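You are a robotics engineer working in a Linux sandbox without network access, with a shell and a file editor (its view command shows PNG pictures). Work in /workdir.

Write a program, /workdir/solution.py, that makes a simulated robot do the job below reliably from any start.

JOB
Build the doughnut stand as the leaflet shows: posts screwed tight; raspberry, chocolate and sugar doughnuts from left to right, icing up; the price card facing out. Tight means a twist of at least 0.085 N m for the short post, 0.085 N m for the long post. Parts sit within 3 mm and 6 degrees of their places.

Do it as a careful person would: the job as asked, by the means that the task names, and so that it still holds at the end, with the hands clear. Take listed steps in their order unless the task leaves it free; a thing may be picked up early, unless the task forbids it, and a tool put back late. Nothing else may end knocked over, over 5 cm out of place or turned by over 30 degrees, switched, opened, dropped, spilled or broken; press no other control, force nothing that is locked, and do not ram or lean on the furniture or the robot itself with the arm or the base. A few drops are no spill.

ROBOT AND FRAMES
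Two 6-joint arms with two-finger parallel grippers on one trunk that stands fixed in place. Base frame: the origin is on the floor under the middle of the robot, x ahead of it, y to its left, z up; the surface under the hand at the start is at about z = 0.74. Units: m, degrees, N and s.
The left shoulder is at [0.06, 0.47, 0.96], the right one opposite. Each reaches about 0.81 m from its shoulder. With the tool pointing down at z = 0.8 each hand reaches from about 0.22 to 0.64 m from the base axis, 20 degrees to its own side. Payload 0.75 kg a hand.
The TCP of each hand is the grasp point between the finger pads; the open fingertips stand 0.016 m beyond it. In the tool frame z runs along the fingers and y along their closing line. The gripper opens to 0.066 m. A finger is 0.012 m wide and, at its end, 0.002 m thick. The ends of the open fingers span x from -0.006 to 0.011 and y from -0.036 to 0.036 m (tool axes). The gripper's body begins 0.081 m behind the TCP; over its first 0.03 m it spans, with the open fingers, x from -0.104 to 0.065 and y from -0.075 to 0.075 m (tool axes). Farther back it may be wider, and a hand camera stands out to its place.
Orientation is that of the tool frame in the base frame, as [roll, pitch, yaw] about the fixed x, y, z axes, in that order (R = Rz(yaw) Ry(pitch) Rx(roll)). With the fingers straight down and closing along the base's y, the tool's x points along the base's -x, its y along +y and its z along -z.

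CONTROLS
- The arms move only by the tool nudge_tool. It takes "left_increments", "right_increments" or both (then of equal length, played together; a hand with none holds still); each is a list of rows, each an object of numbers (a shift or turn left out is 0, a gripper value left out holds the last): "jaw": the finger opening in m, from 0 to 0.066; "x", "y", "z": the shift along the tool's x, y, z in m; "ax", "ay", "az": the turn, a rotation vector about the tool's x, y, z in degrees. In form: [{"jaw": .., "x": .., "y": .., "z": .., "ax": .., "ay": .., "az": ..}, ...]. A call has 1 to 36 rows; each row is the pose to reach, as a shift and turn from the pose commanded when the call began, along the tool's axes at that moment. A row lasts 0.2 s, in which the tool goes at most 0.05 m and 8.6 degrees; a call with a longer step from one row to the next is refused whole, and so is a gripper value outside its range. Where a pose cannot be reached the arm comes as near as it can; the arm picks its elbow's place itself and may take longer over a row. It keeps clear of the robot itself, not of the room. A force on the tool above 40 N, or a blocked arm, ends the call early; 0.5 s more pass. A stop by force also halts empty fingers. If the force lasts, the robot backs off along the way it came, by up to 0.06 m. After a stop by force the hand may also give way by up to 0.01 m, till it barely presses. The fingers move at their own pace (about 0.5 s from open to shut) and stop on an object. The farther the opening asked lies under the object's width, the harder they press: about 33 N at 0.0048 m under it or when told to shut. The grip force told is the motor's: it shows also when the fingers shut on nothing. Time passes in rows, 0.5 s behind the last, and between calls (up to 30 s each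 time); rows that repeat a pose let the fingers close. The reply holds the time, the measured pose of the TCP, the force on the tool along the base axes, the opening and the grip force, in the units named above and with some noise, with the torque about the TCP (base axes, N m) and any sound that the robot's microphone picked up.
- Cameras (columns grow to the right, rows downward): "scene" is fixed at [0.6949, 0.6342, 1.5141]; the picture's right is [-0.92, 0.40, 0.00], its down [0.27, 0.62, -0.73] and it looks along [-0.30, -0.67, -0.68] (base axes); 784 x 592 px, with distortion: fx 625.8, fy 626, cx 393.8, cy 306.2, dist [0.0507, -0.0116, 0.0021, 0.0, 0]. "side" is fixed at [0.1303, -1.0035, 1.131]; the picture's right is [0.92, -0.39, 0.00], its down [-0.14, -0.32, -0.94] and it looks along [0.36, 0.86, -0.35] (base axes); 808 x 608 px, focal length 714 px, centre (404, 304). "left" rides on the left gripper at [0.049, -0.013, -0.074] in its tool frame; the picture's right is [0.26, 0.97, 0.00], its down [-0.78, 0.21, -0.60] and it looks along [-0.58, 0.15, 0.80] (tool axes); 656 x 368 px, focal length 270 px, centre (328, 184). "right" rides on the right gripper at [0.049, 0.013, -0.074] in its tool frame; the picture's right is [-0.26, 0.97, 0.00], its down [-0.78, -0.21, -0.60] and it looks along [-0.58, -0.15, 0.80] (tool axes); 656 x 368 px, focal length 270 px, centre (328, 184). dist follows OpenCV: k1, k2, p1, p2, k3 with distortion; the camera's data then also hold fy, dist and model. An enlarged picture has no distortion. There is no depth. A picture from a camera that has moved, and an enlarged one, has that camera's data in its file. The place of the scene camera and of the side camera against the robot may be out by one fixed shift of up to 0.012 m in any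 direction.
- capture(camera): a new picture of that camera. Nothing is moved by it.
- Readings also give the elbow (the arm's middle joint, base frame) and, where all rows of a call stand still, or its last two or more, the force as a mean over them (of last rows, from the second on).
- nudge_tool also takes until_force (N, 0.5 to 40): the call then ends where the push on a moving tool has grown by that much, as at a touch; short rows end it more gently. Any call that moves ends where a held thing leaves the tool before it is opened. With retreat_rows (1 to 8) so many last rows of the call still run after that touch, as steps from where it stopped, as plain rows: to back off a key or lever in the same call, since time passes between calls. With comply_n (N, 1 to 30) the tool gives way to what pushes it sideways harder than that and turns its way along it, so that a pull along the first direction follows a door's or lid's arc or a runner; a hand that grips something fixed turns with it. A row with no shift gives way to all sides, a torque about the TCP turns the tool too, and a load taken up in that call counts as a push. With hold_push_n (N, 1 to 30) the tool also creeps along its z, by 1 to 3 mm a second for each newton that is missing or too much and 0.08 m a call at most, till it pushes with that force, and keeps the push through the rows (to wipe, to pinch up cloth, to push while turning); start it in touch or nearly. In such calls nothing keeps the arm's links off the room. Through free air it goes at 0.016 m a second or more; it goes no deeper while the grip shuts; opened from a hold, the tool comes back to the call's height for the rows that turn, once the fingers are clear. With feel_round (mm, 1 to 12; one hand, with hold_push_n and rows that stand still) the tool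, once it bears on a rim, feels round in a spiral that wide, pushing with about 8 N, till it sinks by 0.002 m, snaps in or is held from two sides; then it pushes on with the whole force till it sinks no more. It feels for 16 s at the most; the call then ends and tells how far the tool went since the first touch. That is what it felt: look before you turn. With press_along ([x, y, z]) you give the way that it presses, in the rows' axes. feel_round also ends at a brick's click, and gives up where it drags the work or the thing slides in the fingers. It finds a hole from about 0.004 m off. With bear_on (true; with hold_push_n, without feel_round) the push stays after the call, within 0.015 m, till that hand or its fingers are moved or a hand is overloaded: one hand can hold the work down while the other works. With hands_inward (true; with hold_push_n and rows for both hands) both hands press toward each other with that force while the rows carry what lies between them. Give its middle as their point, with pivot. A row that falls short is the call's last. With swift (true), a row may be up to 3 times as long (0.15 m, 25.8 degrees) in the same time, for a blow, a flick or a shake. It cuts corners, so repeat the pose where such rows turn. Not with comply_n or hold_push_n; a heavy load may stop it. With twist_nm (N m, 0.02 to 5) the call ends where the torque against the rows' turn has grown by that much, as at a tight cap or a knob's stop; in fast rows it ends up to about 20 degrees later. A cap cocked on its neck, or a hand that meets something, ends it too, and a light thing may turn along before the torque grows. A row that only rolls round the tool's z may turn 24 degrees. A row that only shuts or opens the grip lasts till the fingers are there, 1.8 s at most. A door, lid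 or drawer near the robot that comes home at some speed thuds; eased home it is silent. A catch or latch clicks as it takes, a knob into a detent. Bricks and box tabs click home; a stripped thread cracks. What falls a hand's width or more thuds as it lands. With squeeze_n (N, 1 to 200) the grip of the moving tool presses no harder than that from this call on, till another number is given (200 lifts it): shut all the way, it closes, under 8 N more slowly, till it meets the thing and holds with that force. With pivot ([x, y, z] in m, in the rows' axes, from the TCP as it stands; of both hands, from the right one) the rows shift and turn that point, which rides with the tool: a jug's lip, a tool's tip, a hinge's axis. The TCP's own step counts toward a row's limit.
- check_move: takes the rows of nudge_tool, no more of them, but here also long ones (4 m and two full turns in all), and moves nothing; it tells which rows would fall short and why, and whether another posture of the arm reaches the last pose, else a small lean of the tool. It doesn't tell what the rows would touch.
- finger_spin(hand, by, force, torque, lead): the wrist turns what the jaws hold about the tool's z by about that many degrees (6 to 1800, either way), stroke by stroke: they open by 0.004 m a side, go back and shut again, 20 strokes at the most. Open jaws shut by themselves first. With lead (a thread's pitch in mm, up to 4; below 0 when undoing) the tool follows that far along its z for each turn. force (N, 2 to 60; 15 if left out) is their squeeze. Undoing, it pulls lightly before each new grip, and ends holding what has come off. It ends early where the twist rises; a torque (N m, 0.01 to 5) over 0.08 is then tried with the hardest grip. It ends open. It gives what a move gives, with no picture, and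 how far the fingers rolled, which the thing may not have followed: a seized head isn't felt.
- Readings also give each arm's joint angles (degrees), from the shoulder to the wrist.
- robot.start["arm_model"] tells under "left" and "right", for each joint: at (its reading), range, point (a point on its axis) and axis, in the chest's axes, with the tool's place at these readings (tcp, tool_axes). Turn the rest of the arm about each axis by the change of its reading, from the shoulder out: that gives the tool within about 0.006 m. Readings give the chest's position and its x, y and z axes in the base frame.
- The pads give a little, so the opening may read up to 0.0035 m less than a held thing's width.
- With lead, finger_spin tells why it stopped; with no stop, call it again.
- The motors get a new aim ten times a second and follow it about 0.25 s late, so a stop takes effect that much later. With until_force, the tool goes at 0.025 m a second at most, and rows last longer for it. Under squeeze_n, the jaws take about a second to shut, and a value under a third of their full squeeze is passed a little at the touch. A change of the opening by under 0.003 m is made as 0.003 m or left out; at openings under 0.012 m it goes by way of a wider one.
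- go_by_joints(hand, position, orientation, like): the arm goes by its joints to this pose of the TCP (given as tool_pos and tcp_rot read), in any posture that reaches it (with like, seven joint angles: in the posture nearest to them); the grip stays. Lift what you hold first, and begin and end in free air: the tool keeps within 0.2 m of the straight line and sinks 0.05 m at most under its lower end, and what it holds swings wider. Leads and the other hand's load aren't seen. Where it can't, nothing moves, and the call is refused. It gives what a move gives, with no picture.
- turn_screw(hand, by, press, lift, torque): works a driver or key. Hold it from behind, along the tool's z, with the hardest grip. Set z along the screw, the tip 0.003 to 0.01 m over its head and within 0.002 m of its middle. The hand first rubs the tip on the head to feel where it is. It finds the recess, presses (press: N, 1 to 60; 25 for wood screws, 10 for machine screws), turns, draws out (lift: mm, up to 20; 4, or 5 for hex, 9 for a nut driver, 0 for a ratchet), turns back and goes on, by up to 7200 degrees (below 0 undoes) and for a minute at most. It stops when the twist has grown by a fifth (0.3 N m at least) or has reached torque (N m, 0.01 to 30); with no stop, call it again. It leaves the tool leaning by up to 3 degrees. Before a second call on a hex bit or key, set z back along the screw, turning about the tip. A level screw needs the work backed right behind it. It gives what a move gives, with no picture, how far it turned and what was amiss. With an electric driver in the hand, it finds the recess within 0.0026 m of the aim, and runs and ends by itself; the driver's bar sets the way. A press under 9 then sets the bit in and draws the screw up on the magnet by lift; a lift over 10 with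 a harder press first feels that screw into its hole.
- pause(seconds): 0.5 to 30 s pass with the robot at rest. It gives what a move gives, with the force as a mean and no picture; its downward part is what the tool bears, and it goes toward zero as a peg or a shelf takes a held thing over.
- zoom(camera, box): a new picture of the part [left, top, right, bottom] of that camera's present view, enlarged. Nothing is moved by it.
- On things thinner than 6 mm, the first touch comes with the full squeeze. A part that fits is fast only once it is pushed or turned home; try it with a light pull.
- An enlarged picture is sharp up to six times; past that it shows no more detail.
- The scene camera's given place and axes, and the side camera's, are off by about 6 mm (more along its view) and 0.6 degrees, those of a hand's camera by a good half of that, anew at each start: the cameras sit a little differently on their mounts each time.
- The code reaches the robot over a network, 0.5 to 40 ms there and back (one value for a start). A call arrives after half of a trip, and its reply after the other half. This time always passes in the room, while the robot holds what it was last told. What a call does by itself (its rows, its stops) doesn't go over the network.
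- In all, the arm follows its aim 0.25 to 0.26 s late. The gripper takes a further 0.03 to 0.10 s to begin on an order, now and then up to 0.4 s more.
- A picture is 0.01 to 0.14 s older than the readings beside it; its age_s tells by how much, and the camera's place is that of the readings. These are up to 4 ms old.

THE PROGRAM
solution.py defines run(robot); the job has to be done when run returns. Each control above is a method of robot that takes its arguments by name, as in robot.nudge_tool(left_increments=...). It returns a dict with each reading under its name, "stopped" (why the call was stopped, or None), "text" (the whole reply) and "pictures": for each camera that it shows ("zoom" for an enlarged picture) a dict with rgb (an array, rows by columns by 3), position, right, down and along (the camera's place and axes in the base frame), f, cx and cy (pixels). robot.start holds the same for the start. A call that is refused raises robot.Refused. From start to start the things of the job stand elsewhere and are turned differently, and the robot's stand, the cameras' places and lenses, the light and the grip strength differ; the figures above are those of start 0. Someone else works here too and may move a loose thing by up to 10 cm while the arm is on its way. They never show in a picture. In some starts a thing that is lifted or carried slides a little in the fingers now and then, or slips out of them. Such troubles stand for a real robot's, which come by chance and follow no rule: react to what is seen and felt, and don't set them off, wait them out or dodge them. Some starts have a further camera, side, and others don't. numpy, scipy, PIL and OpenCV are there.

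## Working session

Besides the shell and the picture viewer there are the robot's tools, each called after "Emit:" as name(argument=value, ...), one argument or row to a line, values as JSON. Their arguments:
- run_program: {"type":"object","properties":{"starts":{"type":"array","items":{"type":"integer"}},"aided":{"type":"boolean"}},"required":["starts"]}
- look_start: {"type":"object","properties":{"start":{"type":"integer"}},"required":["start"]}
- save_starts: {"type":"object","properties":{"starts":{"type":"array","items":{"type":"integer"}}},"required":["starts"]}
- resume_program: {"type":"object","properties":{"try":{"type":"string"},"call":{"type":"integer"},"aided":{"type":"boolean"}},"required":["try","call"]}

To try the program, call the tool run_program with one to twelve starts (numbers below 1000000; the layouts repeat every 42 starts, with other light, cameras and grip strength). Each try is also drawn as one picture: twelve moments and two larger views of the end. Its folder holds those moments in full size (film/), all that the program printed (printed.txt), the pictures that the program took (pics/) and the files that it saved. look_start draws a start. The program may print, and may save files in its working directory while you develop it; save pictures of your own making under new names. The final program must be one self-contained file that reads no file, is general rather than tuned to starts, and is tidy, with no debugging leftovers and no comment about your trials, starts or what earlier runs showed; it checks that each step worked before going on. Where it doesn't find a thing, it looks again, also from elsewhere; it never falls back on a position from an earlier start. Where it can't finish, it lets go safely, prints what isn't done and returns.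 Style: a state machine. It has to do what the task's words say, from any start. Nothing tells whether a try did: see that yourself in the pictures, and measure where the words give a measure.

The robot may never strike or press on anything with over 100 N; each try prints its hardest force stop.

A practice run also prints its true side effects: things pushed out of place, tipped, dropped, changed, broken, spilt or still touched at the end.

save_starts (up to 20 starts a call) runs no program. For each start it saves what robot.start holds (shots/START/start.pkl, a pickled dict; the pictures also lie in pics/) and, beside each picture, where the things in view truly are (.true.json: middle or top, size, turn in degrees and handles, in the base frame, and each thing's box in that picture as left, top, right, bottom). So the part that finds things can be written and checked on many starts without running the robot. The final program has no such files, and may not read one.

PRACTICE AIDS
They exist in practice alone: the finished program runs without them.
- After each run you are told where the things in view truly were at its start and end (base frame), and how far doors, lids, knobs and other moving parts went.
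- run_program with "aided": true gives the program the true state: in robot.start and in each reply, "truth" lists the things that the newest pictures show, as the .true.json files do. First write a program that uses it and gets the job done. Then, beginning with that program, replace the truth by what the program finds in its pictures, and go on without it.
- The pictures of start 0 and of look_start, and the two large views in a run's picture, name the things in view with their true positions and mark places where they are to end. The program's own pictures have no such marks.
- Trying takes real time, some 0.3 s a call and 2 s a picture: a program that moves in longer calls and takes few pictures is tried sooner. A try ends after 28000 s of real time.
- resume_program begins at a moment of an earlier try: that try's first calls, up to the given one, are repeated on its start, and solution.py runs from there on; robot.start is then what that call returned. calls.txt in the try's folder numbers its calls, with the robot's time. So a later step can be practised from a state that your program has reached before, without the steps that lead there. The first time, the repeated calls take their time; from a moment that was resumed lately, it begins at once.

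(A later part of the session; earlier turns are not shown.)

View /workdir/out/a.png

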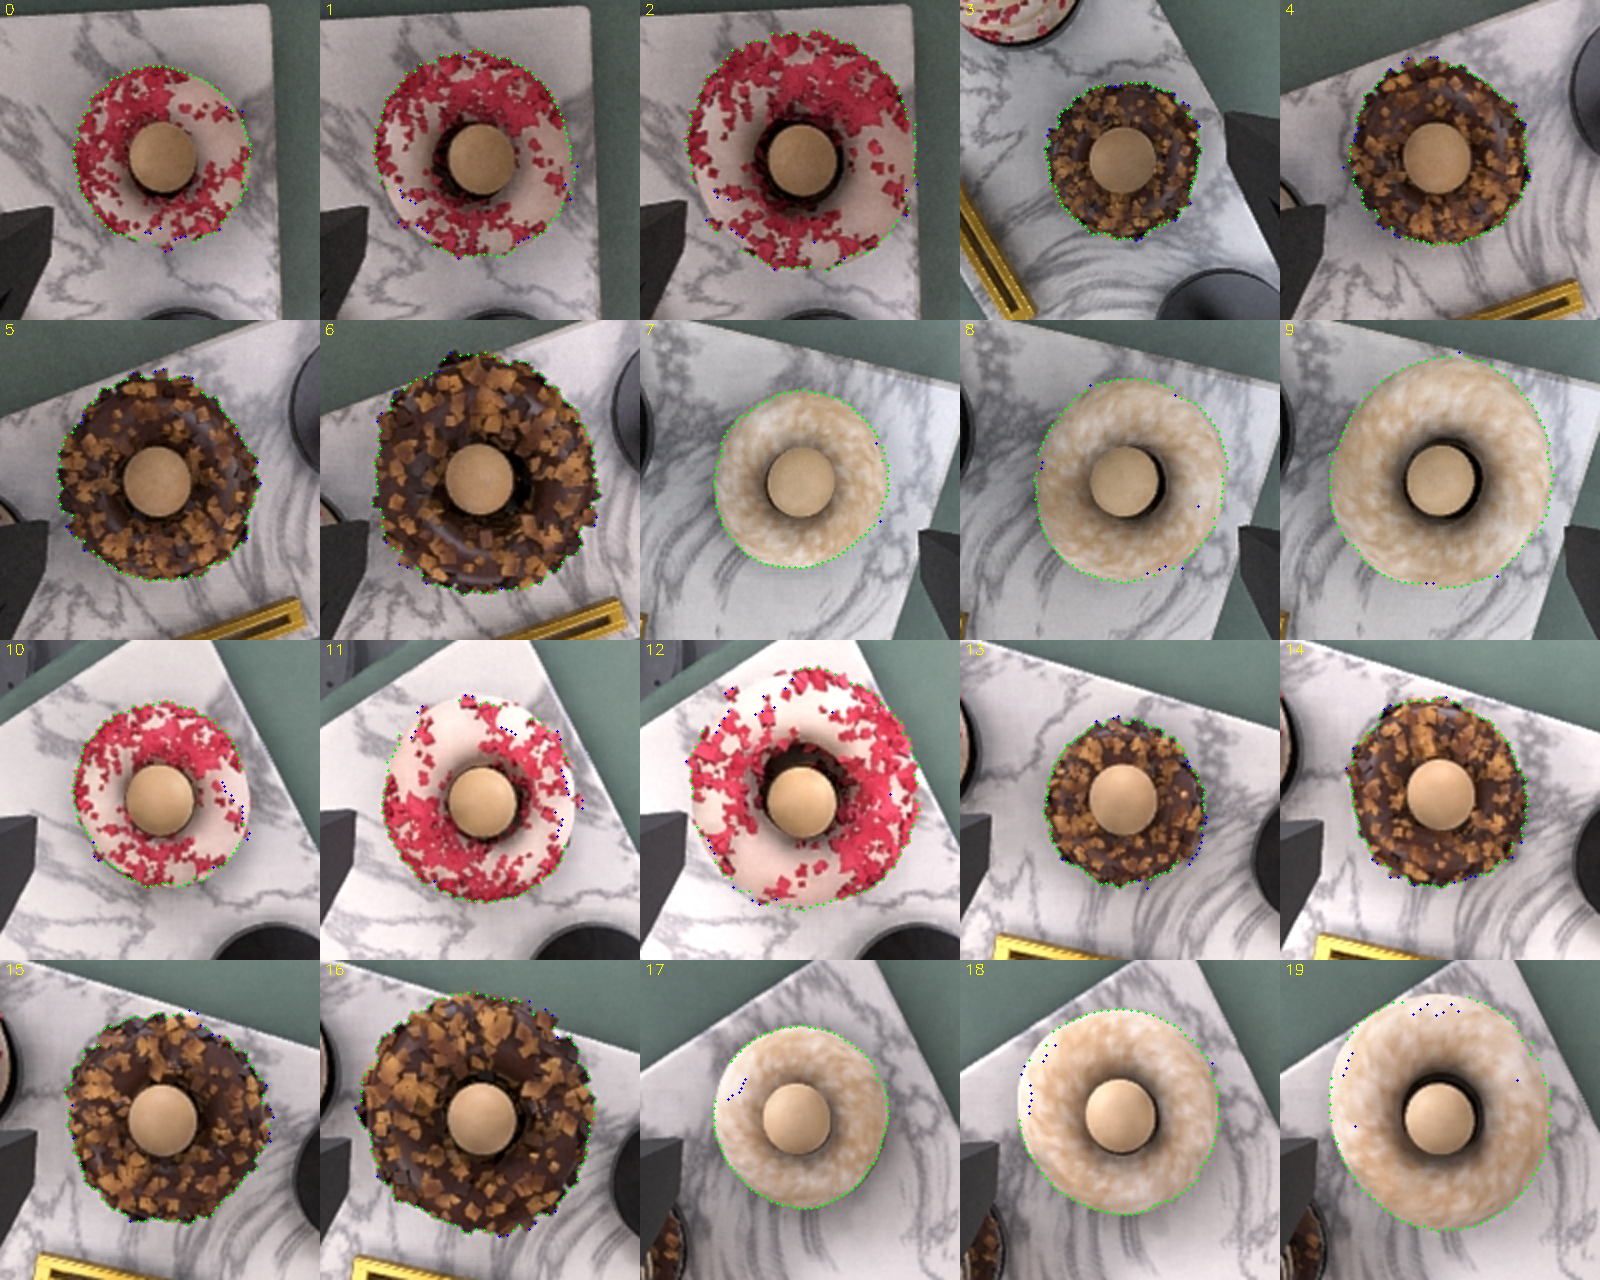

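```bash
cd /workdir && cat src/65_* src/35_* && cd dev && python3 t44.py 034_start14 034_start17 034_start20 034_start22 | grep "k0" | cut -c1-100
```

```text
# ---------------------------------------------------------------- planning: how to take a part and how to put it
APPROACH, UPRIGHT_REACH = 0.065, 0.567
TILTS = (0, 10, 20, 30, 38, 45, 50)
SLAB_SPOTS = block((-0.12, -0.03, 0.0), (0.12, 0.05, 0.0), 0.03)


def awkwardness(arm, tools, opening, obstacles, caution=1.0):
    """What it costs to pass through these tool poses; infinite if it cannot be done with the due margins."""
    joints = [arm.joints_for(tool) for tool in tools]
    if any(q is None for q in joints):
        return np.inf
    spare = np.minimum(joints - JOINT_LOW - (0, 0, 6, 0, 0, 0), JOINT_HIGH - joints).min()
    if spare < 2.0 * caution:
        return np.inf
    points = hand_points(opening)
    room = clearance(np.array([apply(tool, points) for tool in tools]), obstacles).min()
    if room < 0.003 * caution:
        return np.inf
    return (4 * ramp(room, 0.016, 0.003) ** 2 + 2 * ramp(spare, 16.0, 2.0)
            + abs(joints[0][3]) / 60 + abs(joints[0][5]) / 150)


def cheapest(options):
    """Of (cost, choice) pairs the one that costs least; (inf, None) if none can be done."""
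    return min((option for option in options if option[0] < np.inf), key=lambda option: option[0],
               default=(np.inf, None))


def plan_pick(arm, bench, thing, tilt, azimuths=range(0, 360, 10), without=None):
    """The cost and the tool rotation of the best grip on a part with this tilt, maybe without one of its neighbours."""
    obstacles = bench.obstacles(but=(thing, without), under=thing.place)

    def option(azimuth):
        grip = thing.grip_pose(tool_rotation(azimuth, tilt))
        tools = [grip @ pose((0.0, 0.0, -back)) for back in (0.0, 0.02, APPROACH)] + [shifted(grip, 0.04 * UP)]
        return awkwardness(arm, tools, thing.open_jaw, obstacles), grip[:3, :3]

    return cheapest(map(option, azimuths))


def unseen_marble(arm, tool, stand):
    """The share of the marble that the hand's camera misses from this tool pose."""
    local = apply(inverse(tool @ arm.mount()), stand.place(SLAB_SPOTS))
    return np.mean(np.any(np.abs(local[:, :2]) * HAND_FOCAL > local[:, 2:] * HAND_PICTURE / 2, axis=1))


def plan_put(arm, bench, thing, held, target, hover, on_stand=True, caution=1.0):
    """The cost and the tool pose of the best way to lower a held part on to the target from hover above it.

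    A doughnut may be let go a little above its place, where the hand would meet the post's top.
    """
    obstacles = bench.obstacles(but=[thing], under=target[:3, 3])

    def option(spin):
        tool = target @ pose(rotation=rot_z(spin)) @ inverse(held)
        above = shifted(tool, hover * UP)
        unseen = unseen_marble(arm, above, bench.stand) if on_stand else 0.0
        for drop in (0.0, 0.006, 0.012, 0.018) if on_stand and thing.kind in FLAVOURS else (0.0,):
            low = shifted(tool, drop * UP)
            tools = [low, shifted(low, 0.02 * UP), shifted(low, 0.05 * UP), above, low @ pose((0.0, 0.0, -0.04))]
            cost = awkwardness(arm, tools, thing.release_jaw, obstacles, caution)
            yield cost + drop / 0.006 + 3 * unseen, low
            if cost < 2.0:
                return

    spins = (0,) if thing.kind == "card" else range(0, 360, 10)
    return cheapest(choice for spin in spins for choice in option(spin))


def plan_fitting(arm, bench, thing, target, hover):
    """The cost and the tool rotation of a grip with which a part can go straight to its place on the stand."""
    def option(tilt, **azimuths):
        cost, rotation = plan_pick(arm, bench, thing, tilt, **azimuths)
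        if rotation is not None:
            held = inverse(thing.grip_pose(rotation)) @ thing.pose
            cost += abs(tilt) / 12 + plan_put(arm, bench, thing, held, target, hover)[0]
        return cost, rotation

    if thing.kind == "card":
        yaw = heading(thing.pose[:3, 0])
        return cheapest(option(tilt, azimuths=[yaw + turn]) for tilt in (0, -12, 12, 24) for turn in (0, 180))
    limit = 10 if thing.kind == "disc" else 30 if thing.is_round else 45
    return cheapest(option(tilt) for tilt in TILTS if tilt <= limit)


def best_fitting(arm, bench, thing, target, hover):
    """What fitting a round part would cost if it lay handy for this arm."""
    return min(tilt / 12 + plan_put(arm, bench, thing, inverse(thing.grip_pose(tool_rotation(0, tilt))) @ thing.pose,
                                    target, hover)[0] for tilt in TILTS[:3])


def spot_strains(bench, thing, receiver, keep_off=()):
    """For each cell of the map, how ill it suits as a spot for the receiving arm to take a part from."""
    others = [part for part in bench.obstacles(but=[thing]) if part is not bench.tray] + list(keep_off)
    gap = np.min([footprint_gap(MAP, part) for part in others], axis=0)
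    free = (gap > 0.042) & (bench.margins > 0.05) & (np.abs(footprint_gap(MAP, bench.tray)) > 0.04)
    return np.where(free, 25 * np.maximum(flat_distance(MAP, receiver.shoulder) - 0.56, 0.0)
                    + 4 * ramp(gap, 0.09, 0.042) ** 2 + 2 * flat_distance(MAP, thing.place), np.inf)


def plan_spot(arm, bench, thing, held, strains, tries=4):
    """The cost and the pose of the best spot on which the arm can set a held part down."""
    reach = 0.575 + HAND_LENGTH * np.sin(np.radians(lean(held[:3, 2])))
    strains = np.where(flat_distance(MAP, arm.shoulder) < reach, strains, np.inf)
    for _ in range(tries):
        place, least = peak_of(-strains)
        if least == -np.inf:
            break
        spot = pose(np.r_[place, bench.floor_at(place)])
        cost = plan_put(arm, bench, thing, held, spot, 0.04, on_stand=False)[0]
        if cost < np.inf:
            return cost - least, spot
        strains[flat_distance(MAP, place) < 0.03] = np.inf
    return np.inf, None


def plan_ferry(arms, bench, thing, receiver, keep_off=()):
    """How to move a part to a free spot that suits the receiving arm: arm, tool rotation and spot."""
    reach = np.inf if keep_off else max(flat_distance(thing.place, receiver.shoulder) - 0.04, 0.55)
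    strains = np.where((flat_distance(MAP, receiver.shoulder) < reach) & (flat_distance(MAP, thing.place) > 0.03),
                       spot_strains(bench, thing, receiver, keep_off), np.inf)

    def option(arm, tilt):
        cost, rotation = plan_pick(arm, bench, thing, tilt)
        if rotation is None:
            return np.inf, None
        put, spot = plan_spot(arm, bench, thing, inverse(thing.grip_pose(rotation)) @ thing.pose, strains)
        return cost + put + tilt / 20, (arm, rotation, spot)

    return cheapest(option(arm, tilt) for arm in arms for tilt in TILTS)


def plan_clearing(arms, bench, things):
    """A ferry for a neighbour that keeps the hands from one of these parts; None if there is none."""
    def ease(thing, without):
        return min(plan_pick(arm, bench, thing, tilt, without=without)[0] for arm in arms for tilt in TILTS)

    options = []
    for thing in things:
        for other in bench.things:
            if other is not thing and other.kind != "card" and flat_distance(other.place, thing.place) < 0.16:
                receiver = min(arms, key=lambda arm: flat_distance(arm.shoulder, other.place))
                cost, plan = plan_ferry(arms, bench, other, receiver, [prism(thing.place, TABLE, radius=0.12)])
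                if plan is not None:
                    options.append((min(ease(thing, other), 30.0) + 0.2 * cost + 30 * other.moves, (other, *plan)))
    cost, ferry = cheapest(options)
    return ferry if cost < 60 else None


# ---------------------------------------------------------------- planning: how to drag the base into reach
# Places on the table and the slab's turn are complex numbers here.
DRAG_STEP, DRAG_RADIUS = 0.01, 0.11     # the radius sets how readily the slab turns when it is pulled
DRAG_GRIPS = [(turn, tilt) for tilt in (0, 20, 35) for turn in (90, -90, 60, -60, 120, -120)]
SLAB_RIM = np.array([x + 1j * y for x, y, _ in block(-SLAB / 2, SLAB / 2, 0.03)
                     if np.isclose(abs(x), SLAB[0] / 2) or np.isclose(abs(y), SLAB[1] / 2)])
SLAB_RIM = np.unique(SLAB_RIM)


def planar(points):
    return np.asarray(points)[..., 0] + 1j * np.asarray(points)[..., 1]


def out_of_reach(centre, turn, leaflet):
    """By how much the slab lies too far off, or too near the leaflet or the trunk, to be worked on.

    One of the hands has to stand upright over each stud, and the left one has to bring the posts and the card.
    """
    places = centre[..., None] + turn[..., None] * planar(np.vstack([STUDS, SLOT]))
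    left, right = (np.abs(places - planar(SHOULDERS[hand])) for hand in ("left", "right"))
    ahead = ((planar(leaflet[:3, 3]) - places) / planar(leaflet[:3, 0])).real
    return np.max([np.minimum(left, right) - UPRIGHT_REACH, left - (0.65, 0.65, 0.65, 0.575), 0.08 - ahead,
                   0.235 - places.real], axis=(0, -1))


def dragged(centre, turn, stud, way, steps=20):
    """The slab's centres and turns, a step apart, while a stud is pulled the given way."""
    centres, turns = [], []
    for _ in range(steps):
        lever = turn * stud
        turn = turn * np.exp(1j * (np.conj(lever) * way).imag * DRAG_STEP / (DRAG_RADIUS ** 2 + np.abs(lever) ** 2))
        centre = centre + lever + way * DRAG_STEP - turn * stud
        centres.append(centre)
        turns.append(turn)
    return np.stack(centres, -1), np.stack(turns, -1)


def drag_grip(arms, bench, stud, shift):
    """The arm and the tool pose with which a stud is best pulled; it closes along the way, or nearly so."""
    obstacles = bench.obstacles(under=bench.stand.place(STUDS[stud] + STUD_HEIGHT * UP))

    def option(arm, turn, tilt):
        rotation = tool_rotation(heading(shift) + turn, tilt)
        tips = bench.stand.place(STUDS[stud]) + (0.003 + 0.0055 * np.sin(np.radians(tilt))) * UP
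        grip = pose(tips + 0.005 * UP - rotation @ (FINGERTIP - 0.005 * UP), rotation)
        tools = [shifted(grip, part * shift + rise * UP) for part in (0.0, 0.5, 1.0) for rise in (0.0, 0.05)]
        return awkwardness(arm, tools, 0.03, obstacles) + tilt / 15 + abs(abs(turn) - 90) / 20, (arm, grip)

    return cheapest(option(arm, *grip) for arm in arms for grip in DRAG_GRIPS)[1]


class DragSearch:
    """Seeks up to four drags that bring the base into reach, keeping a margin to all that has to stay put."""

    def __init__(self, arms, bench, margin, overhang):
        self.arms, self.bench, self.margin = arms, bench, margin
        self.start = planar(bench.stand.pose[:3, 3]), planar(bench.stand.pose[:3, 0])
        self.gaps = np.min([footprint_gap(MAP, part) for part in bench.fixtures()] + [bench.margins + margin + overhang], axis=0)
        self.things = [thing for thing in bench.things if thing.is_round]
        self.places = planar(np.reshape([thing.place for thing in self.things], (-1, 3)))
        self.studs, self.ways = np.broadcast_arrays(planar(STUDS)[:, None], np.exp(1j * np.radians(np.arange(0, 360, 15))))
        x, y, yaw = np.mgrid[-35:36, -35:36, -36:37]
        centres, turns = self.start[0] + 0.01 * (x + 1j * y), self.start[1] * np.exp(1j * np.radians(5 * yaw))
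        goals = np.array([self.arrived(*row) & (self.room(*row) >= margin) for row in zip(centres, turns)])
        self.to_go = 0.01 * ndimage.distance_transform_edt(~goals)

    def arrived(self, centres, turns):
        return out_of_reach(centres, turns, self.bench.leaflet) < -0.008

    def room(self, centres, turns):
        rim = centres[..., None] + turns[..., None] * SLAB_RIM
        return at_place(self.gaps, np.stack([rim.real, rim.imag], -1)).min(-1)

    def nearness(self, centres, turns):
        local = (self.places - centres[..., None]) / turns[..., None]
        return np.hypot(np.maximum(np.abs(local.real) - SLAB[0] / 2, 0), np.maximum(np.abs(local.imag) - SLAB[1] / 2, 0))

    def cell(self, centre, turn):
        shift = (centre - self.start[0]) / 0.01
        return tuple(np.clip(np.rint([shift.real + 35, shift.imag + 35, np.angle(turn / self.start[1], deg=True) / 5 + 36]),
                             0, np.array(self.to_go.shape) - 1).astype(int))

    def grippable(self, starts, ends):
        """Whether one arm with one grip reaches both ends of a pull."""
        can = np.zeros(ends.shape, bool)
        for arm in self.arms:
            for turn, tilt in DRAG_GRIPS:
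                wrist = planar(arm.shoulder) + HAND_LENGTH * np.sin(np.radians(tilt)) * self.ways * np.exp(1j * np.radians(turn))
                can |= (np.abs(starts - wrist) < 0.575)[..., None] & (np.abs(ends - wrist[..., None]) < 0.575)
        return can

    def expand(self, cost, centre, turn, swept, route):
        """All that one more drag leads to, each with whether it is in reach."""
        centres, turns = dragged(centre, turn, self.studs, self.ways)
        here = np.array([centre]), np.array([turn])
        free = self.room(centres, turns) >= min(self.margin, self.room(*here)[0] - 0.001)
        free = np.logical_and.accumulate(free, axis=-1) & self.grippable(centre + turn * self.studs, centres + turns * self.studs[..., None])
        free[..., 0] = False
        met = self.nearness(centres, turns) < np.minimum(RING_RADIUS + 0.014, self.nearness(*here)[0] - 0.002)
        met = np.logical_or.accumulate(met, axis=-2)
        costs = cost + 1 + 8 * DRAG_STEP * np.arange(centres.shape[-1]) + 1.2 * (met & ~swept).sum(-1)
        arrived = self.arrived(centres, turns)
        for index in map(tuple, np.argwhere(free)):
            run = np.s_[index[0], index[1], :index[2] + 1]
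            leg = (index[0], self.ways[index[:2]], centres[run], turns[run], met[index])
            yield arrived[index], (costs[index], centres[index], turns[index], swept | met[index], route + [leg])

    def routes(self):
        """Routes into reach, the cheapest first. A leg is a stud, a way, the slab's poses and the parts it meets."""
        frontier, plans, visited = [(0.0, *self.start, np.zeros(len(self.things), bool), [])], [], set()
        for _ in range(4):
            reached = [entry for node in frontier for entry in self.expand(*node)]
            plans += [node for arrived, node in reached if arrived]
            bound, frontier = min((node[0] for node in plans), default=np.inf), []
            underway = [(self.cell(*node[1:3]), node) for arrived, node in reached if not arrived and node[0] + 1 < bound]
            for cell, node in sorted(underway, key=lambda entry: entry[1][0] + 45 * self.to_go[entry[0]]):
                if len(frontier) < 60 and tuple(np.array(cell) // 2) not in visited:
                    visited.add(tuple(np.array(cell) // 2))
                    frontier.append(node)
        return [node[-1] for node in sorted(plans, key=lambda node: node[0])]


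def plan_drag(arms, bench):
    """The next drag: the arm, its grip, the shift, the loose parts in its way, and the lane of the whole route."""
    for margin, overhang in ((0.016, -0.008), (0.008, 0.01), (0.003, 0.04)):
        search = DragSearch(arms, bench, margin, overhang)
        for route in search.routes()[:200]:
            stud, way, centres, _, met = route[0]
            shift = DRAG_STEP * len(centres) / np.ceil(len(centres) / 10) * np.array([way.real, way.imag, 0.0])
            grip = drag_grip(arms, bench, stud, shift)
            if grip is not None:
                lane = [prism((centre.real, centre.imag), MARBLE, SLAB[:2] / 2, yaw=np.angle(turn, deg=True))
                        for leg in route for centre, turn in zip(leg[2][::-2], leg[3][::-2])]
                return *grip, shift, [search.things[k] for k in np.flatnonzero(met)], lane
    raise Setback("there is no way to drag the base into reach")


# ---------------------------------------------------------------- keeping clear
def prism(centre, top, half=(0.0, 0.0), radius=0.0, yaw=0.0, slope=0.0):
    """An obstacle from the table up to top: a box grown by radius, leaning along its x by slope."""
    return np.array([centre[0], centre[1], top, half[0], half[1], radius,
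                     np.cos(np.radians(yaw)), np.sin(np.radians(yaw)), slope])


def clearance(points, obstacles):
    """The least distance from points (..., n, 3) to the obstacles; below zero inside one."""
    if not len(obstacles):
        return np.full(points.shape[:-2], 1.0)
    x, y, top, half_x, half_y, radius, cos, sin, slope = np.array(obstacles, np.float32).T
    points = points.astype(np.float32)
    dx, dy, z = points[..., 0:1] - x, points[..., 1:2] - y, points[..., 2:3]
    along = np.abs(dx * cos + dy * sin - slope * (z - TABLE)) - half_x
    across = np.abs(dy * cos - dx * sin) - half_y
    beside = np.hypot(np.maximum(along, 0), np.maximum(across, 0)) + np.minimum(np.maximum(along, across), 0) - radius
    gap = np.hypot(np.maximum(beside, 0), np.maximum(z - top, 0)) + np.minimum(np.maximum(beside, z - top), 0)
    return gap.min(axis=(-1, -2))


GROUND = prism((0.5, 0.0), TRAY, (2.0, 2.0))
TRUNK = [prism((0.0, 0.0), 0.85, (0.18, 0.64))] + [prism(shoulder, 0.90, radius=0.115) for shoulder in SHOULDERS.values()]


def moving_points(arm):
    points = hand_points(arm.opening)
    return points if arm.load is None else np.vstack([points, arm.load])


def raised(arm, tool, height):
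    """Joints for this pose lifted to a height, drawn in towards the shoulder as far as that needs."""
    inward = np.r_[arm.shoulder[:2] - tool[:2, 3], 0.0] / flat_distance(arm.shoulder, tool[:3, 3])
    for pull in np.arange(0.0, 0.2, 0.01):
        q = arm.joints_for(shifted(tool, pull * inward + max(0.0, height - tool[2, 3]) * UP))
        if q is not None:
            return q
    return None


def route_clearance(arm, corners, obstacles):
    """By how much a route keeps more than its due distance, which is less near its two ends."""
    points, route = moving_points(arm), [arm.q]
    for corner in corners:
        route += list(np.linspace(route[-1], corner, int(np.abs(corner - route[-1]).max() / 2.0) + 2)[1:])
    tools = [arm.tool_at(q) for q in route]
    gaps = np.array([clearance(apply(tool, points), obstacles) for tool in tools])
    places = np.array([tool[:3, 3] for tool in tools])
    due = np.full(len(route), 0.025)
    for end in (0, -1):
        due = np.minimum(due, gaps[end] - 0.003 + 0.2 * np.maximum(np.linalg.norm(places - places[end], axis=1) - 0.04, 0))
    return np.min(gaps - due)


def travel(arm, goal, obstacles, speed=0.2):
    """Takes the arm to these joints by the lowest route that is clear."""
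    if goal is None:
        raise Setback(f"a pose is out of the {arm.hand} arm's reach")
    obstacles, routes = list(obstacles) + [GROUND], []
    for height in (0.0, 0.82, 0.86, 0.90, 0.94, 0.98, 1.04, 1.10):
        corners = [raised(arm, arm.tool, height), raised(arm, arm.tool_at(goal), height), goal] if height else [goal]
        if any(corner is None for corner in corners):
            continue
        routes.append((route_clearance(arm, corners, obstacles), corners))
        if routes[-1][0] >= 0:
            break
    spare, corners = max(routes, key=lambda route: route[0])
    if spare < -0.015:
        raise Setback(f"the {arm.hand} arm has no clear route")
    arm.glide(corners, speed)


def tool_seeing(arm, target, distance, rotation, row=110):
    """The tool pose with this rotation from which the target shows in the given row, midway across."""
    ray = np.array([0.0, (row - 184) / 270, 1.0])
    return pose(target - rotation @ apply(arm.mount(), distance * ray / np.linalg.norm(ray)), rotation)


def viewpoint(arm, target, distance, obstacles, turn=0.0, least_tilt=-10):
    """Joints from which the hand's camera looks at the target as steeply as it can; None if it cannot."""
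    for tilt in range(least_tilt, 51, 10):
        tool = tool_seeing(arm, target, distance, tool_rotation(arm.bearing(target), tilt) @ rot_z(turn))
        q = arm.joints_for(tool)
        if q is not None and q[4] > 12 and clearance(apply(tool, moving_points(arm)), obstacles) > 0.02:
            return q
    return None


s0k0 l  9 ok1 |A  0.0 -0.9 z  5 t 1 |B  0.8 -0.3 z -0 t 0 |C  0.8 -0.3 z -0 t 0 |D  0.8 -0.3 z -0 t 
s1k0 l 12 ok1 |A -0.3 -1.0 z 19 t 2 |B -1.6 -0.6 z -0 t 0 |C -1.6 -0.6 z -0 t 0 |D -1.6 -0.6 z -0 t 
s1k1 l  1 ok0 |A -2.9 -0.7 z  7 t 1 |B -3.7 -1.3 z -0 t 0 |C -3.7 -1.3 z -0 t 0 |D -3.7 -1.3 z -0 t 
s2k0 r 26 ok1 |A  0.1 -0.1 z  6 t 4 |B  1.5 -0.1 z -0 t 0 |C  1.5 -0.1 z -0 t 0 |D         -        
s2k1 l  7 ok0 |A -0.9 -2.2 z  5 t 1 |B  0.5 -2.3 z -0 t 0 |C  0.5 -2.3 z -0 t 0 |D  0.5 -2.3 z -0 t 
s0k0 l  1 ok1 |A  0.9 -0.7 z 11 t 0 |B  0.9 -0.7 z -0 t 0 |C  0.9 -0.7 z -0 t 0 |D  0.9 -0.7 z -0 t 
s0k1 l  2 ok0 |A  1.0 -0.6 z  4 t 2 |B  0.2  0.0 z -0 t 0 |C  0.2  0.0 z -0 t 0 |D  0.2  0.0 z -0 t 
s1k0 r 18 ok0 |A -0.8  0.8 z 24 t 2 |B -0.8  0.8 z -0 t 0 |C -0.8  0.8 z -0 t 0 |D         -        
s1k1 r 16 ok0 |A  1.1  0.0 z  5 t 4 |B  2.0 -0.4 z -0 t 0 |C  2.0 -0.4 z -0 t 0 |D         -        
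s1k2 r 21 ok0 |A -0.6  1.0 z -1 t 0 |B -0.0  1.8 z -1 t 0 |C -0.0  1.8 z -1 t 0 |D         -        
s2k0 r  2 ok0 |A  0.8 -1.6 z 11 t 2 |B -0.2 -1.3 z -0 t 0 |C -0.2 -1.3 z -0 t 0 |D -0.2 -1.3 z -0 t 
s2k2 r  0 ok0 |A -2.2 -0.8 z  1 t 0 |B -3.1 -0.6 z -1 t 0 |C -3.1 -0.6 z -1 t 0 |D -3.1 -0.6 z -1 t 
s0k0 l 28 ok1 |A -1.9 -0.7 z  2 t 3 |B -1.9 -0.7 z -0 t 0 |C -1.9 -0.7 z -0 t 0 |D -1.9 -0.7 z -0 t 
s1k0 r 21 ok1 |A -1.8  0.3 z 20 t 2 |B -1.8  0.3 z -0 t 0 |C -1.8  0.3 z -0 t 0 |D         -        
s1k2 r 19 ok0 |A -1.8  0.3 z  4 t 1 |B -0.9 -0.2 z -1 t 0 |C -0.9 -0.2 z -1 t 0 |D         -        
s1k3 r 21 ok0 |A -1.3  1.9 z  2 t 1 |B -1.3  1.9 z -1 t 0 |C -1.3  1.9 z -1 t 0 |D         -        
s2k0 r  2 ok0 |A  1.0  0.0 z 11 t 2 |B  1.0  0.0 z -0 t 0 |C  1.0  0.0 z -0 t 0 |D  1.0  0.0 z -0 t 
s2k2 r 19 ok0 |A  1.0 -0.2 z  4 t 1 |B  1.0 -0.2 z -1 t 0 |C  1.0 -0.2 z -1 t 0 |D  1.0 -0.2 z -1 t 
s0k0 l 20 ok1 |A  0.0  0.9 z  3 t 1 |B  0.0  0.9 z -0 t 0 |C  0.0  0.9 z -0 t 0 |D  0.0  0.9 z -0 t 
s1k0 r 19 ok0 |A  0.4 -0.4 z 20 t 1 |B  0.4 -0.4 z -0 t 0 |C  0.4 -0.4 z -0 t 0 |D         -        
s1k3 r 20 ok0 |A -0.3  1.0 z  0 t 0 |B -0.3  1.0 z -1 t 0 |C -0.3  1.0 z -1 t 0 |D         -        
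s2k0 r  2 ok0 |A  2.4 -0.8 z 12 t 2 |B  1.4 -0.7 z -0 t 0 |C  1.4 -0.7 z -0 t 0 |D  1.4 -0.7 z -0 t 
```

```bash
cd /workdir && cat src/30_* src/55_*; sed -n '/^def fit_veins/,/^$/p' src/50_*
```

```text
# ---------------------------------------------------------------- the arms
SHOULDERS = {"left": np.array([0.06, 0.47, 0.96]), "right": np.array([0.06, -0.47, 0.96])}
UPPER_ARM = np.array([0.06, 0.0, 0.30])
FOREARM, HAND_LENGTH = 0.30, 0.1998
JOINT_LOW = np.array([-110.0, -60.0, 22.0, -100.0, 6.0, -168.0])
JOINT_HIGH = np.array([110.0, 69.5, 165.0, 100.0, 121.0, 168.0])
COMPLIANCE = np.array([0.75, 0.15, 0.15, 0.5, 0.4, 0.0])    # how far each joint gives, in degrees a newton metre
MOST_LEAD = 0.06                                            # an arm that trails its command by more counts as blocked
WIDE_OPEN = 0.066
HAND_FOCAL, HAND_PICTURE = 270.0, np.array([656, 368])
FINGERTIP = np.array([0.0035, 0.0, 0.016])
# Cross sections of a finger: z, lowest x, highest x, inner and outer y beyond the half opening.
FINGER = np.array([[0.016, -0.002, 0.009, 0.0, 0.002], [-0.025, -0.017, 0.018, 0.0035, 0.020],
                   [-0.045, -0.028, 0.028, 0.005, 0.026], [-0.068, -0.021, 0.020, 0.007, 0.026]])
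HAND_BODY = np.vstack([block((-0.020, -0.075, -0.097), (0.020, 0.075, -0.074), 0.014),
                       block((0.038, -0.025, -0.092), (0.062, 0.025, -0.070), 0.014),
                       block((-0.116, -0.025, -0.135), (-0.060, 0.025, -0.095), 0.018),
                       block((-0.040, -0.030, -0.200), (0.040, 0.030, -0.100), 0.030)])


def finger_section(row, side, opening):
    z, x0, x1, y0, y1 = row
    return [[x, side * (opening / 2 + y), z] for x in (x0, (x0 + x1) / 2, x1) for y in (y0, y1)]


def hand_points(opening):
    """Points all over the hand, in the tool frame."""
    rows = [[np.interp(-z, -FINGER[:, 0], column) for column in FINGER.T]
            for z in np.linspace(FINGER[0, 0], FINGER[-1, 0], 13)]
    return np.vstack([HAND_BODY] + [finger_section(row, side, opening) for row in rows for side in (-1, 1)])


class Arm:
    """One arm, with a model of its joint errors and of its joints' friction.

    Poses are true poses in the base frame; joints are in the terms of the readings.
    """

    def __init__(self, robot, hand):
        self.robot, self.hand = robot, hand
        self.side = 1.0 if hand == "right" else -1.0
        self.shoulder = SHOULDERS[hand]
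        self.errors = np.zeros(15)          # joint offsets, gravity flex, camera mount
        self.lag_trim = np.zeros((6, 2))    # learnt part of the lag, by joint and direction
        self.command = None                 # joints last commanded; None when not known
        self.load = None                    # points of the held thing, in the tool frame
        self.table_tint = None
        self.take_reading(robot.start)
        self.jaw = self.opening
        self.nominal_mount = inverse(self.forward(self.q)) @ picture_pose(robot.start["pictures"][hand])

    # ---- model
    def chain(self, q):
        turned = rot_z(self.side * q[0])
        upper = turned @ rot_y(q[1])
        fore = upper @ rot_y(q[2])
        rolled = fore @ rot_z(self.side * q[3])
        tool = rolled @ rot_y(q[4]) @ rot_z(self.side * q[5])
        elbow = self.shoulder + upper @ UPPER_ARM
        wrist = elbow + fore[:, 2] * FOREARM
        points = np.array([self.shoulder, self.shoulder, elbow, wrist, wrist, wrist])
        axes = np.array([self.side * UP, turned[:, 1], turned[:, 1], self.side * fore[:, 2], rolled[:, 1],
                         self.side * tool[:, 2]])
        return pose(wrist + tool[:, 2] * HAND_LENGTH, tool), points, axes

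    def forward(self, q):
        return self.chain(q)[0]

    def backward(self, tool):
        wrist = tool[:3, 3] - tool[:3, 2] * HAND_LENGTH - self.shoulder
        span, upper = np.linalg.norm(wrist), np.linalg.norm(UPPER_ARM)
        if not 0.1 < span < upper + FOREARM:
            return None
        at_shoulder = np.degrees(np.arccos((upper ** 2 + span ** 2 - FOREARM ** 2) / (2 * upper * span)))
        at_wrist = np.degrees(np.arccos((FOREARM ** 2 + span ** 2 - upper ** 2) / (2 * FOREARM * span)))
        slope = heading((wrist[2], np.hypot(wrist[0], wrist[1])))
        lift = slope - at_shoulder - heading(UPPER_ARM[[2, 0]])
        rest = (rot_z(heading(wrist)) @ rot_y(slope + at_wrist)).T @ tool[:3, :3]
        return np.array([self.side * heading(wrist), lift, slope + at_wrist - lift, self.side * heading(rest[:, 2]),
                         np.degrees(np.arccos(np.clip(rest[2, 2], -1, 1))),
                         self.side * heading((-rest[2, 0], rest[2, 1]))])

    @staticmethod
    def weight_torques(q):
        """Rough torques of the arm's own weight about the shoulder, the elbow and the wrist (N m)."""
        upper = np.linalg.norm(UPPER_ARM) * np.sin(np.radians(q[1] + heading(UPPER_ARM[[2, 0]])))
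        fore = FOREARM * np.sin(np.radians(q[1] + q[2]))
        hand = 0.08 * np.sin(np.radians(q[1] + q[2] + q[4] * np.sign(np.cos(np.radians(q[3])))))
        return 7.85 * np.array([2.5 * upper + 1.5 * fore + hand, 1.5 * fore + hand, hand])

    def joint_errors(self, q, errors):
        total = errors[:6].copy()
        total[[1, 2, 4]] += errors[6:9] * self.weight_torques(q)
        return total

    def tool_at(self, q, errors=None):
        return self.forward(q + self.joint_errors(q, self.errors if errors is None else errors))

    def mount(self, errors=None):
        return self.nominal_mount @ from_twist((self.errors if errors is None else errors)[9:])

    def joints_for(self, tool):
        """The readings at which the tool truly has this pose, or None if it is out of reach."""
        q = self.backward(tool)
        if q is None:
            return None
        q = q - self.joint_errors(q - self.joint_errors(q, self.errors), self.errors)
        return q if np.all(q > JOINT_LOW) and np.all(q < JOINT_HIGH) else None

    @property
    def tool(self):
        return self.tool_at(self.q)

    def bearing(self, place):
        return heading(np.asarray(place)[:2] - self.shoulder[:2])

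    def take_reading(self, reply):
        """Fuses the rounded joint angles with the finer readings of the tool and the elbow."""
        q = np.delete(np.array(reply[self.hand + "_joint angles"], float), 2)
        turn = Rotation.from_euler("xyz", reply[self.hand + "_tcp_rot"], degrees=True).as_matrix()
        tool, points, axes = self.chain(q)
        at_tool = np.radians(np.cross(axes, tool[:3, 3] - points).T)
        at_elbow = np.radians(np.cross(axes, points[2] - points).T) * (np.arange(6) < 2)
        metre = 700.0
        slopes = np.vstack([np.eye(6), axes.T, metre * at_tool, metre * at_elbow])
        misses = np.r_[np.zeros(6), to_twist(pose(rotation=turn @ tool[:3, :3].T))[3:],
                       metre * (reply[self.hand + "_tool_pos"] - tool[:3, 3]),
                       metre * (reply[self.hand + "_elbow"] - points[2])]
        self.q = q + np.linalg.lstsq(slopes, misses, rcond=None)[0]
        self.opening = reply[self.hand + "_opening"]
        self.reply = reply

    # ---- motion
    def lag(self, q, way):
        """How far each joint ends from its command when it moves the given way (-1, 0 or 1)."""
        shoulder, elbow, wrist = self.weight_torques(q)
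        sag = np.array([0.0, 0.165 * shoulder, 0.15 * elbow, 0.0, 0.1 + 0.3 * wrist, 0.0])
        friction = np.array([0.30, 0.108 * abs(shoulder), 0.42, 0.18, 0.22, 0.40])
        trim = np.where(way == 0, self.lag_trim.mean(1), self.lag_trim[np.arange(6), (way > 0).astype(int)])
        return sag - way * friction + trim

    def sync(self):
        """Makes the commanded pose known again, without moving."""
        command = self.q - self.lag(self.q, np.zeros(6))
        command[2] = max(command[2], JOINT_LOW[2] - 6.0)
        tool = self.forward(command)
        self.take_reading(self.robot.go_by_joints(
            hand=self.hand, position=tool[:3, 3].tolist(), like=np.insert(command, 2, 0.0).tolist(),
            orientation=Rotation.from_matrix(tool[:3, :3]).as_euler("xyz", degrees=True).tolist()))
        self.command = command

    def nudge(self, twists, **options):
        rows = [dict(zip(("x", "y", "z", "ax", "ay", "az"), map(float, twist)), jaw=min(float(self.jaw), WIDE_OPEN))
                for twist in twists]
        self.command = None
        self.take_reading(self.robot.nudge_tool(**{self.hand + "_increments": rows}, **options))
        if "out of reach" in self.reply["text"]:
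            raise Setback(f"the {self.hand} arm fell short of a pose")

    def send(self, commands, **options):
        """Plays joint commands, a row each, with rows put in between where a step is too long."""
        if self.command is None:
            self.sync()
        rows = [self.command]
        for command in commands:
            step = to_twist(inverse(self.forward(rows[-1])) @ self.forward(command))
            parts = int(max(np.linalg.norm(step[:3]) / 0.045, np.linalg.norm(step[3:]) / 8.0)) + 1
            rows += list(np.linspace(rows[-1], command, parts + 1)[1:])
        for first in range(1, len(rows), 36):
            origin = inverse(self.forward(self.command))
            batch = rows[first:first + 36]
            self.nudge([to_twist(origin @ self.forward(row)) for row in batch], **options)
            if self.reply["stopped"]:
                raise Setback(f"the {self.hand} arm was stopped: {self.reply['stopped']}")
            self.command = batch[-1]

    def follow(self, path, learn=True, rest=0):
        """Leads the joints along a path, commanding each ahead by its friction."""
        if self.command is None:
            self.sync()
        way, anchor, commands = np.zeros(6), self.q.copy(), []
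        for q in path:
            moving = np.abs(q - anchor) > (0.04, 0.07, 0.08, 0.1, 0.1, 0.3)
            way = np.where(moving, np.sign(q - anchor), way)
            anchor = np.where(moving, q, anchor)
            commands.append(q - self.lag(q, way))
        self.send(commands + commands[-1:] * rest)
        miss = self.q - path[-1]
        if learn and np.abs(miss).max() < 2.0:
            for joint in np.flatnonzero(way):
                self.lag_trim[joint, int(way[joint] > 0)] += 0.4 * miss[joint]
            self.lag_trim = np.clip(self.lag_trim, -0.7, 0.7)

    def line_path(self, start, goal, speed):
        """Joints along a straight line of the tool, a row apart; None if a part is out of reach."""
        twist = to_twist(inverse(start) @ goal)
        rows = int(max(np.linalg.norm(twist[:3]) / (0.2 * speed), np.linalg.norm(twist[3:]) / 5.0)) + 1
        path = [self.joints_for(start @ from_twist(twist * (row + 1) / rows)) for row in range(rows)]
        return None if any(q is None for q in path) else path

    def line(self, goal, speed=0.05, **options):
        path = self.line_path(self.tool, goal, speed)
        if path is None:
            raise Setback(f"a pose is out of the {self.hand} arm's reach")
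        self.follow(path, **options)

    def glide(self, corners, speed=0.2):
        """Runs through joint corners with a soft start and a soft stop."""
        corners = np.array([self.q] + list(corners))
        tools = [self.forward(q) for q in corners]
        steps = [to_twist(inverse(a) @ b) for a, b in zip(tools, tools[1:])]
        rows = np.cumsum([0.0] + [max(np.linalg.norm(step[:3]) / (0.2 * speed), np.linalg.norm(step[3:]) / 7.5,
                                      np.abs(turn).max() / 7.5, 1e-3)
                                  for step, turn in zip(steps, np.diff(corners, axis=0))])
        count = int(np.ceil(rows[-1])) + 3
        paces = np.minimum(1.0, np.minimum(np.arange(1, count + 1), np.arange(count, 0, -1)) / 3.0)
        stations = np.cumsum(paces) / paces.sum() * rows[-1]
        self.follow([np.array([np.interp(s, rows, column) for column in corners.T]) for s in stations], rest=1)

    def settle(self, goal, point=FINGERTIP, level=0.0007, height=0.001, tries=8):
        """Corrects the pose until a point of the tool is within the tolerances of its place."""
        for _ in range(tries):
            miss = apply(self.tool, point) - apply(goal, point)
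            if np.hypot(miss[0], miss[1]) <= level and abs(miss[2]) <= height:
                return True
            self.line(goal)
        return False

    def grip(self, opening, squeeze=200, rows=3):
        """Sets the fingers while the arm stands still."""
        self.jaw = opening
        if self.command is None:
            self.nudge(np.zeros((rows, 6)), squeeze_n=squeeze)
        else:
            self.send([self.q - self.lag(self.q, np.zeros(6))] * rows, squeeze_n=squeeze)

    def roll(self, degrees, pace=20.0, **options):
        """Turns the tool about its own axis; tells whether the turn ran to its end."""
        if self.command is None:
            self.sync()
        angles, command = np.linspace(0, degrees, int(abs(degrees) / pace) + 2)[1:], self.command
        self.nudge([(0, 0, 0, 0, 0, angle) for angle in angles], **options)
        self.command = None if self.reply["stopped"] else command + np.eye(6)[5] * self.side * degrees
        return not self.reply["stopped"]

    def haul(self, shift):
        """Pulls a heavy load along a level line, bearing a part of its weight, for as far as the arm's strength goes."""
        start, length = self.tool, np.linalg.norm(shift)
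        force, progress = 4.0 * shift / length + 6.0 * UP, []
        while len(progress) < 8 or progress[-1] > progress[-8] + 0.003:
            progress.append((self.tool[:3, 3] - start[:3, 3]) @ shift / length)
            behind, aim = (shifted(start, shift * min(1.0, (progress[-1] + ahead) / length) + 0.002 * UP) for ahead in (0.0, 0.01))
            origin, q = self.joints_for(behind), self.joints_for(aim)
            if progress[-1] > length - 0.004 or self.opening < 0.001 or origin is None or q is None:
                return
            _, points, axes = self.chain(q)
            free = q - self.lag(q, np.sign(q - origin) * (np.abs(q - origin) > 0.1))
            give = COMPLIANCE[:, None] * np.cross(axes, aim[:3, 3] - points)
            while flat_distance(self.forward(free + give @ force)[:3, 3], self.forward(self.q)[:3, 3]) > MOST_LEAD:
                force[:2] *= 0.95
            self.send(np.linspace(self.command, free + give @ force, 3)[1:])
            force += (200.0, 200.0, 1500.0) * (aim[:3, 3] - self.tool[:3, 3])
            force[2] = np.clip(force[2], -3.0, 20.0)

    # ---- the hand's camera
    def look(self):
        return View(self.robot.capture(camera=self.hand)["pictures"][self.hand], self)


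def calibration_poses(arm, stand, obstacles, count):
    """Views of the slab that tell most about the arm's errors, in a short order."""
    random, points, choices = np.random.default_rng(0), hand_points(WIDE_OPEN), []
    bearing, corners = heading(stand[:3, 3] - arm.shoulder), apply(stand, SLAB_SHAPE)
    for _ in range(6000):
        rotation = (tool_rotation(bearing + random.uniform(-70, 70), random.uniform(-15, 50))
                    @ rot_z(random.uniform(-160, 160)))
        tool = tool_seeing(arm, stand[:3, 3], random.uniform(0.21, 0.36), rotation, random.uniform(70, 130))
        camera = tool @ arm.mount()
        q = arm.joints_for(tool)
        if q is None or q[4] < 20 or q[2] < 30:
            continue
        sight = camera[:3, 3] - stand[:3, 3]
        local = apply(inverse(camera), corners)
        if (lean(sight / np.linalg.norm(sight)) < 50 and np.min(local[:, 1] / local[:, 2]) > -0.80
                and clearance(apply(tool, points), obstacles) > 0.03):
            choices.append(q)
        if len(choices) == 200:
            break
    slopes = []
    for q in choices:
        back = inverse(arm.tool_at(q) @ arm.mount()) @ stand
        moves = [inverse(stand) @ arm.tool_at(q, errors) @ arm.mount(errors) @ back
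                 for errors in arm.errors + 0.1 * np.diag(ERROR_SPREAD)]
        own = np.array([to_twist(move) for move in moves]).T / 0.1
        slopes.append(np.hstack([own, np.diag((0.01, 0.01, 0, 0, 0, 2.0))[:, [0, 1, 5]]]) / SIGHTING_NOISE[:, None])
    known, chosen = np.eye(18), []
    while len(chosen) < min(count, len(choices)):
        gains = [np.linalg.slogdet(known + slope.T @ slope)[1] * (k not in chosen) for k, slope in enumerate(slopes)]
        chosen.append(int(np.argmax(gains)))
        known += slopes[chosen[-1]].T @ slopes[chosen[-1]]
    left, order = [choices[k] for k in chosen], [arm.q]
    while left:
        order.append(left.pop(int(np.argmin([np.abs(q - order[-1]).max() for q in left]))))
    return order[1:]


class Stand:
    """The marble base: where it is, what its veins look like, and the sightings that calibrate the arms."""

    def __init__(self, arms):
        self.arms, self.poses, self.veins = arms, [], None
        self.sightings, self.tips, self.pose = [], {}, None

    def place(self, local):
        return apply(self.pose, local)

    def locate(self, view, guess):
        """The slab's pose as this view alone shows it, or None."""
        for attempt in range(2):
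            start = spot_slab(Atlas([view]))[0] if attempt else guess
            if start is None:
                return None
            found, support = fit_shape([view], SLAB_SHAPE, start, (0.03, 0.03, 0.02, 5, 5, 8), rate_slab,
                                       (0.035, 0.015, 0.006, 0.003, 0.002), count=200)
            if self.veins is None and support > 0.75 and abs(wrap(heading(found[:, 0]) - heading(guess[:, 0]))) < 30:
                return found
            if self.veins is not None and support > 0.4:
                found, agreeing = fit_veins(view, found, self.veins, (0.01, 0.01, 0.01, 3, 3, 3), (8, 3))
                if agreeing >= 25:
                    return found
        return None

    def track(self, view):
        """The slab's pose as it shows from here, which takes out what is left of the arm's errors; None if unseen."""
        found, agreeing = fit_veins(view, self.pose, self.veins, (0.004, 0.004, 0.001, 0.01, 0.01, 0.4))
        return found if agreeing >= 8 else None

    def learn_veins(self, views, cameras):
        """Merges the views into one picture of the veins; returns the cameras, now placed by it."""
        for _ in range(2):
            images = [vein_image(view, camera) for view, camera in zip(views, cameras)]
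            weight = sum(weight for _, weight in images)
            veins = sum(image for image, _ in images) / np.maximum(weight, 1)
            self.veins = np.where(weight > 0, veins, np.nan).astype(np.float32)
            cameras = [inverse(fit_veins(view, view.pose @ inverse(camera), self.veins, (0.01, 0.01, 0.01, 3, 3, 3),
                                         (5,))[0]) @ view.pose for view, camera in zip(views, cameras)]
        return cameras

    def calibrate_on(self, views, guess, moved=True):
        """Adds views of the slab where it now lies, and fits the arms and its pose anew."""
        seen = [(view, self.locate(view, guess)) for view in views]
        cameras = [inverse(found) @ view.pose for view, found in seen if found is not None]
        views = [view for view, found in seen if found is not None]
        if len(views) < 0.6 * len(seen):
            raise Setback("the base does not show where it was expected")
        if self.veins is None:
            cameras = self.learn_veins(views, cameras)
        arm = views[0].arm
        if arm not in self.tips:
            self.tips[arm] = (views[0], fingertip_edges(views))
        poses = self.poses + [guess] * moved
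        sightings = self.sightings + [(arm, view.q, camera, len(poses) - 1) for view, camera in zip(views, cameras)]
        poses, misfit = calibrate(list(self.tips), sightings, poses, self.tips.values())
        self.sightings, self.poses, self.pose = sightings, poses, poses[-1]
        return misfit


def fit_veins(view, guess, veins, spread, reaches=(16, 4)):
    """The slab's pose that makes its veins fit the view, and the number of patches that agree."""
    spread, state, camera, agreeing = np.asarray(spread, float), np.zeros(6), view.pose, 0
    for reach in reaches:
        points, pixels = match_veins(view, inverse(guess @ from_twist(state * spread)) @ camera, veins, reach)
        if len(points) < 6:
            return guess, 0
```

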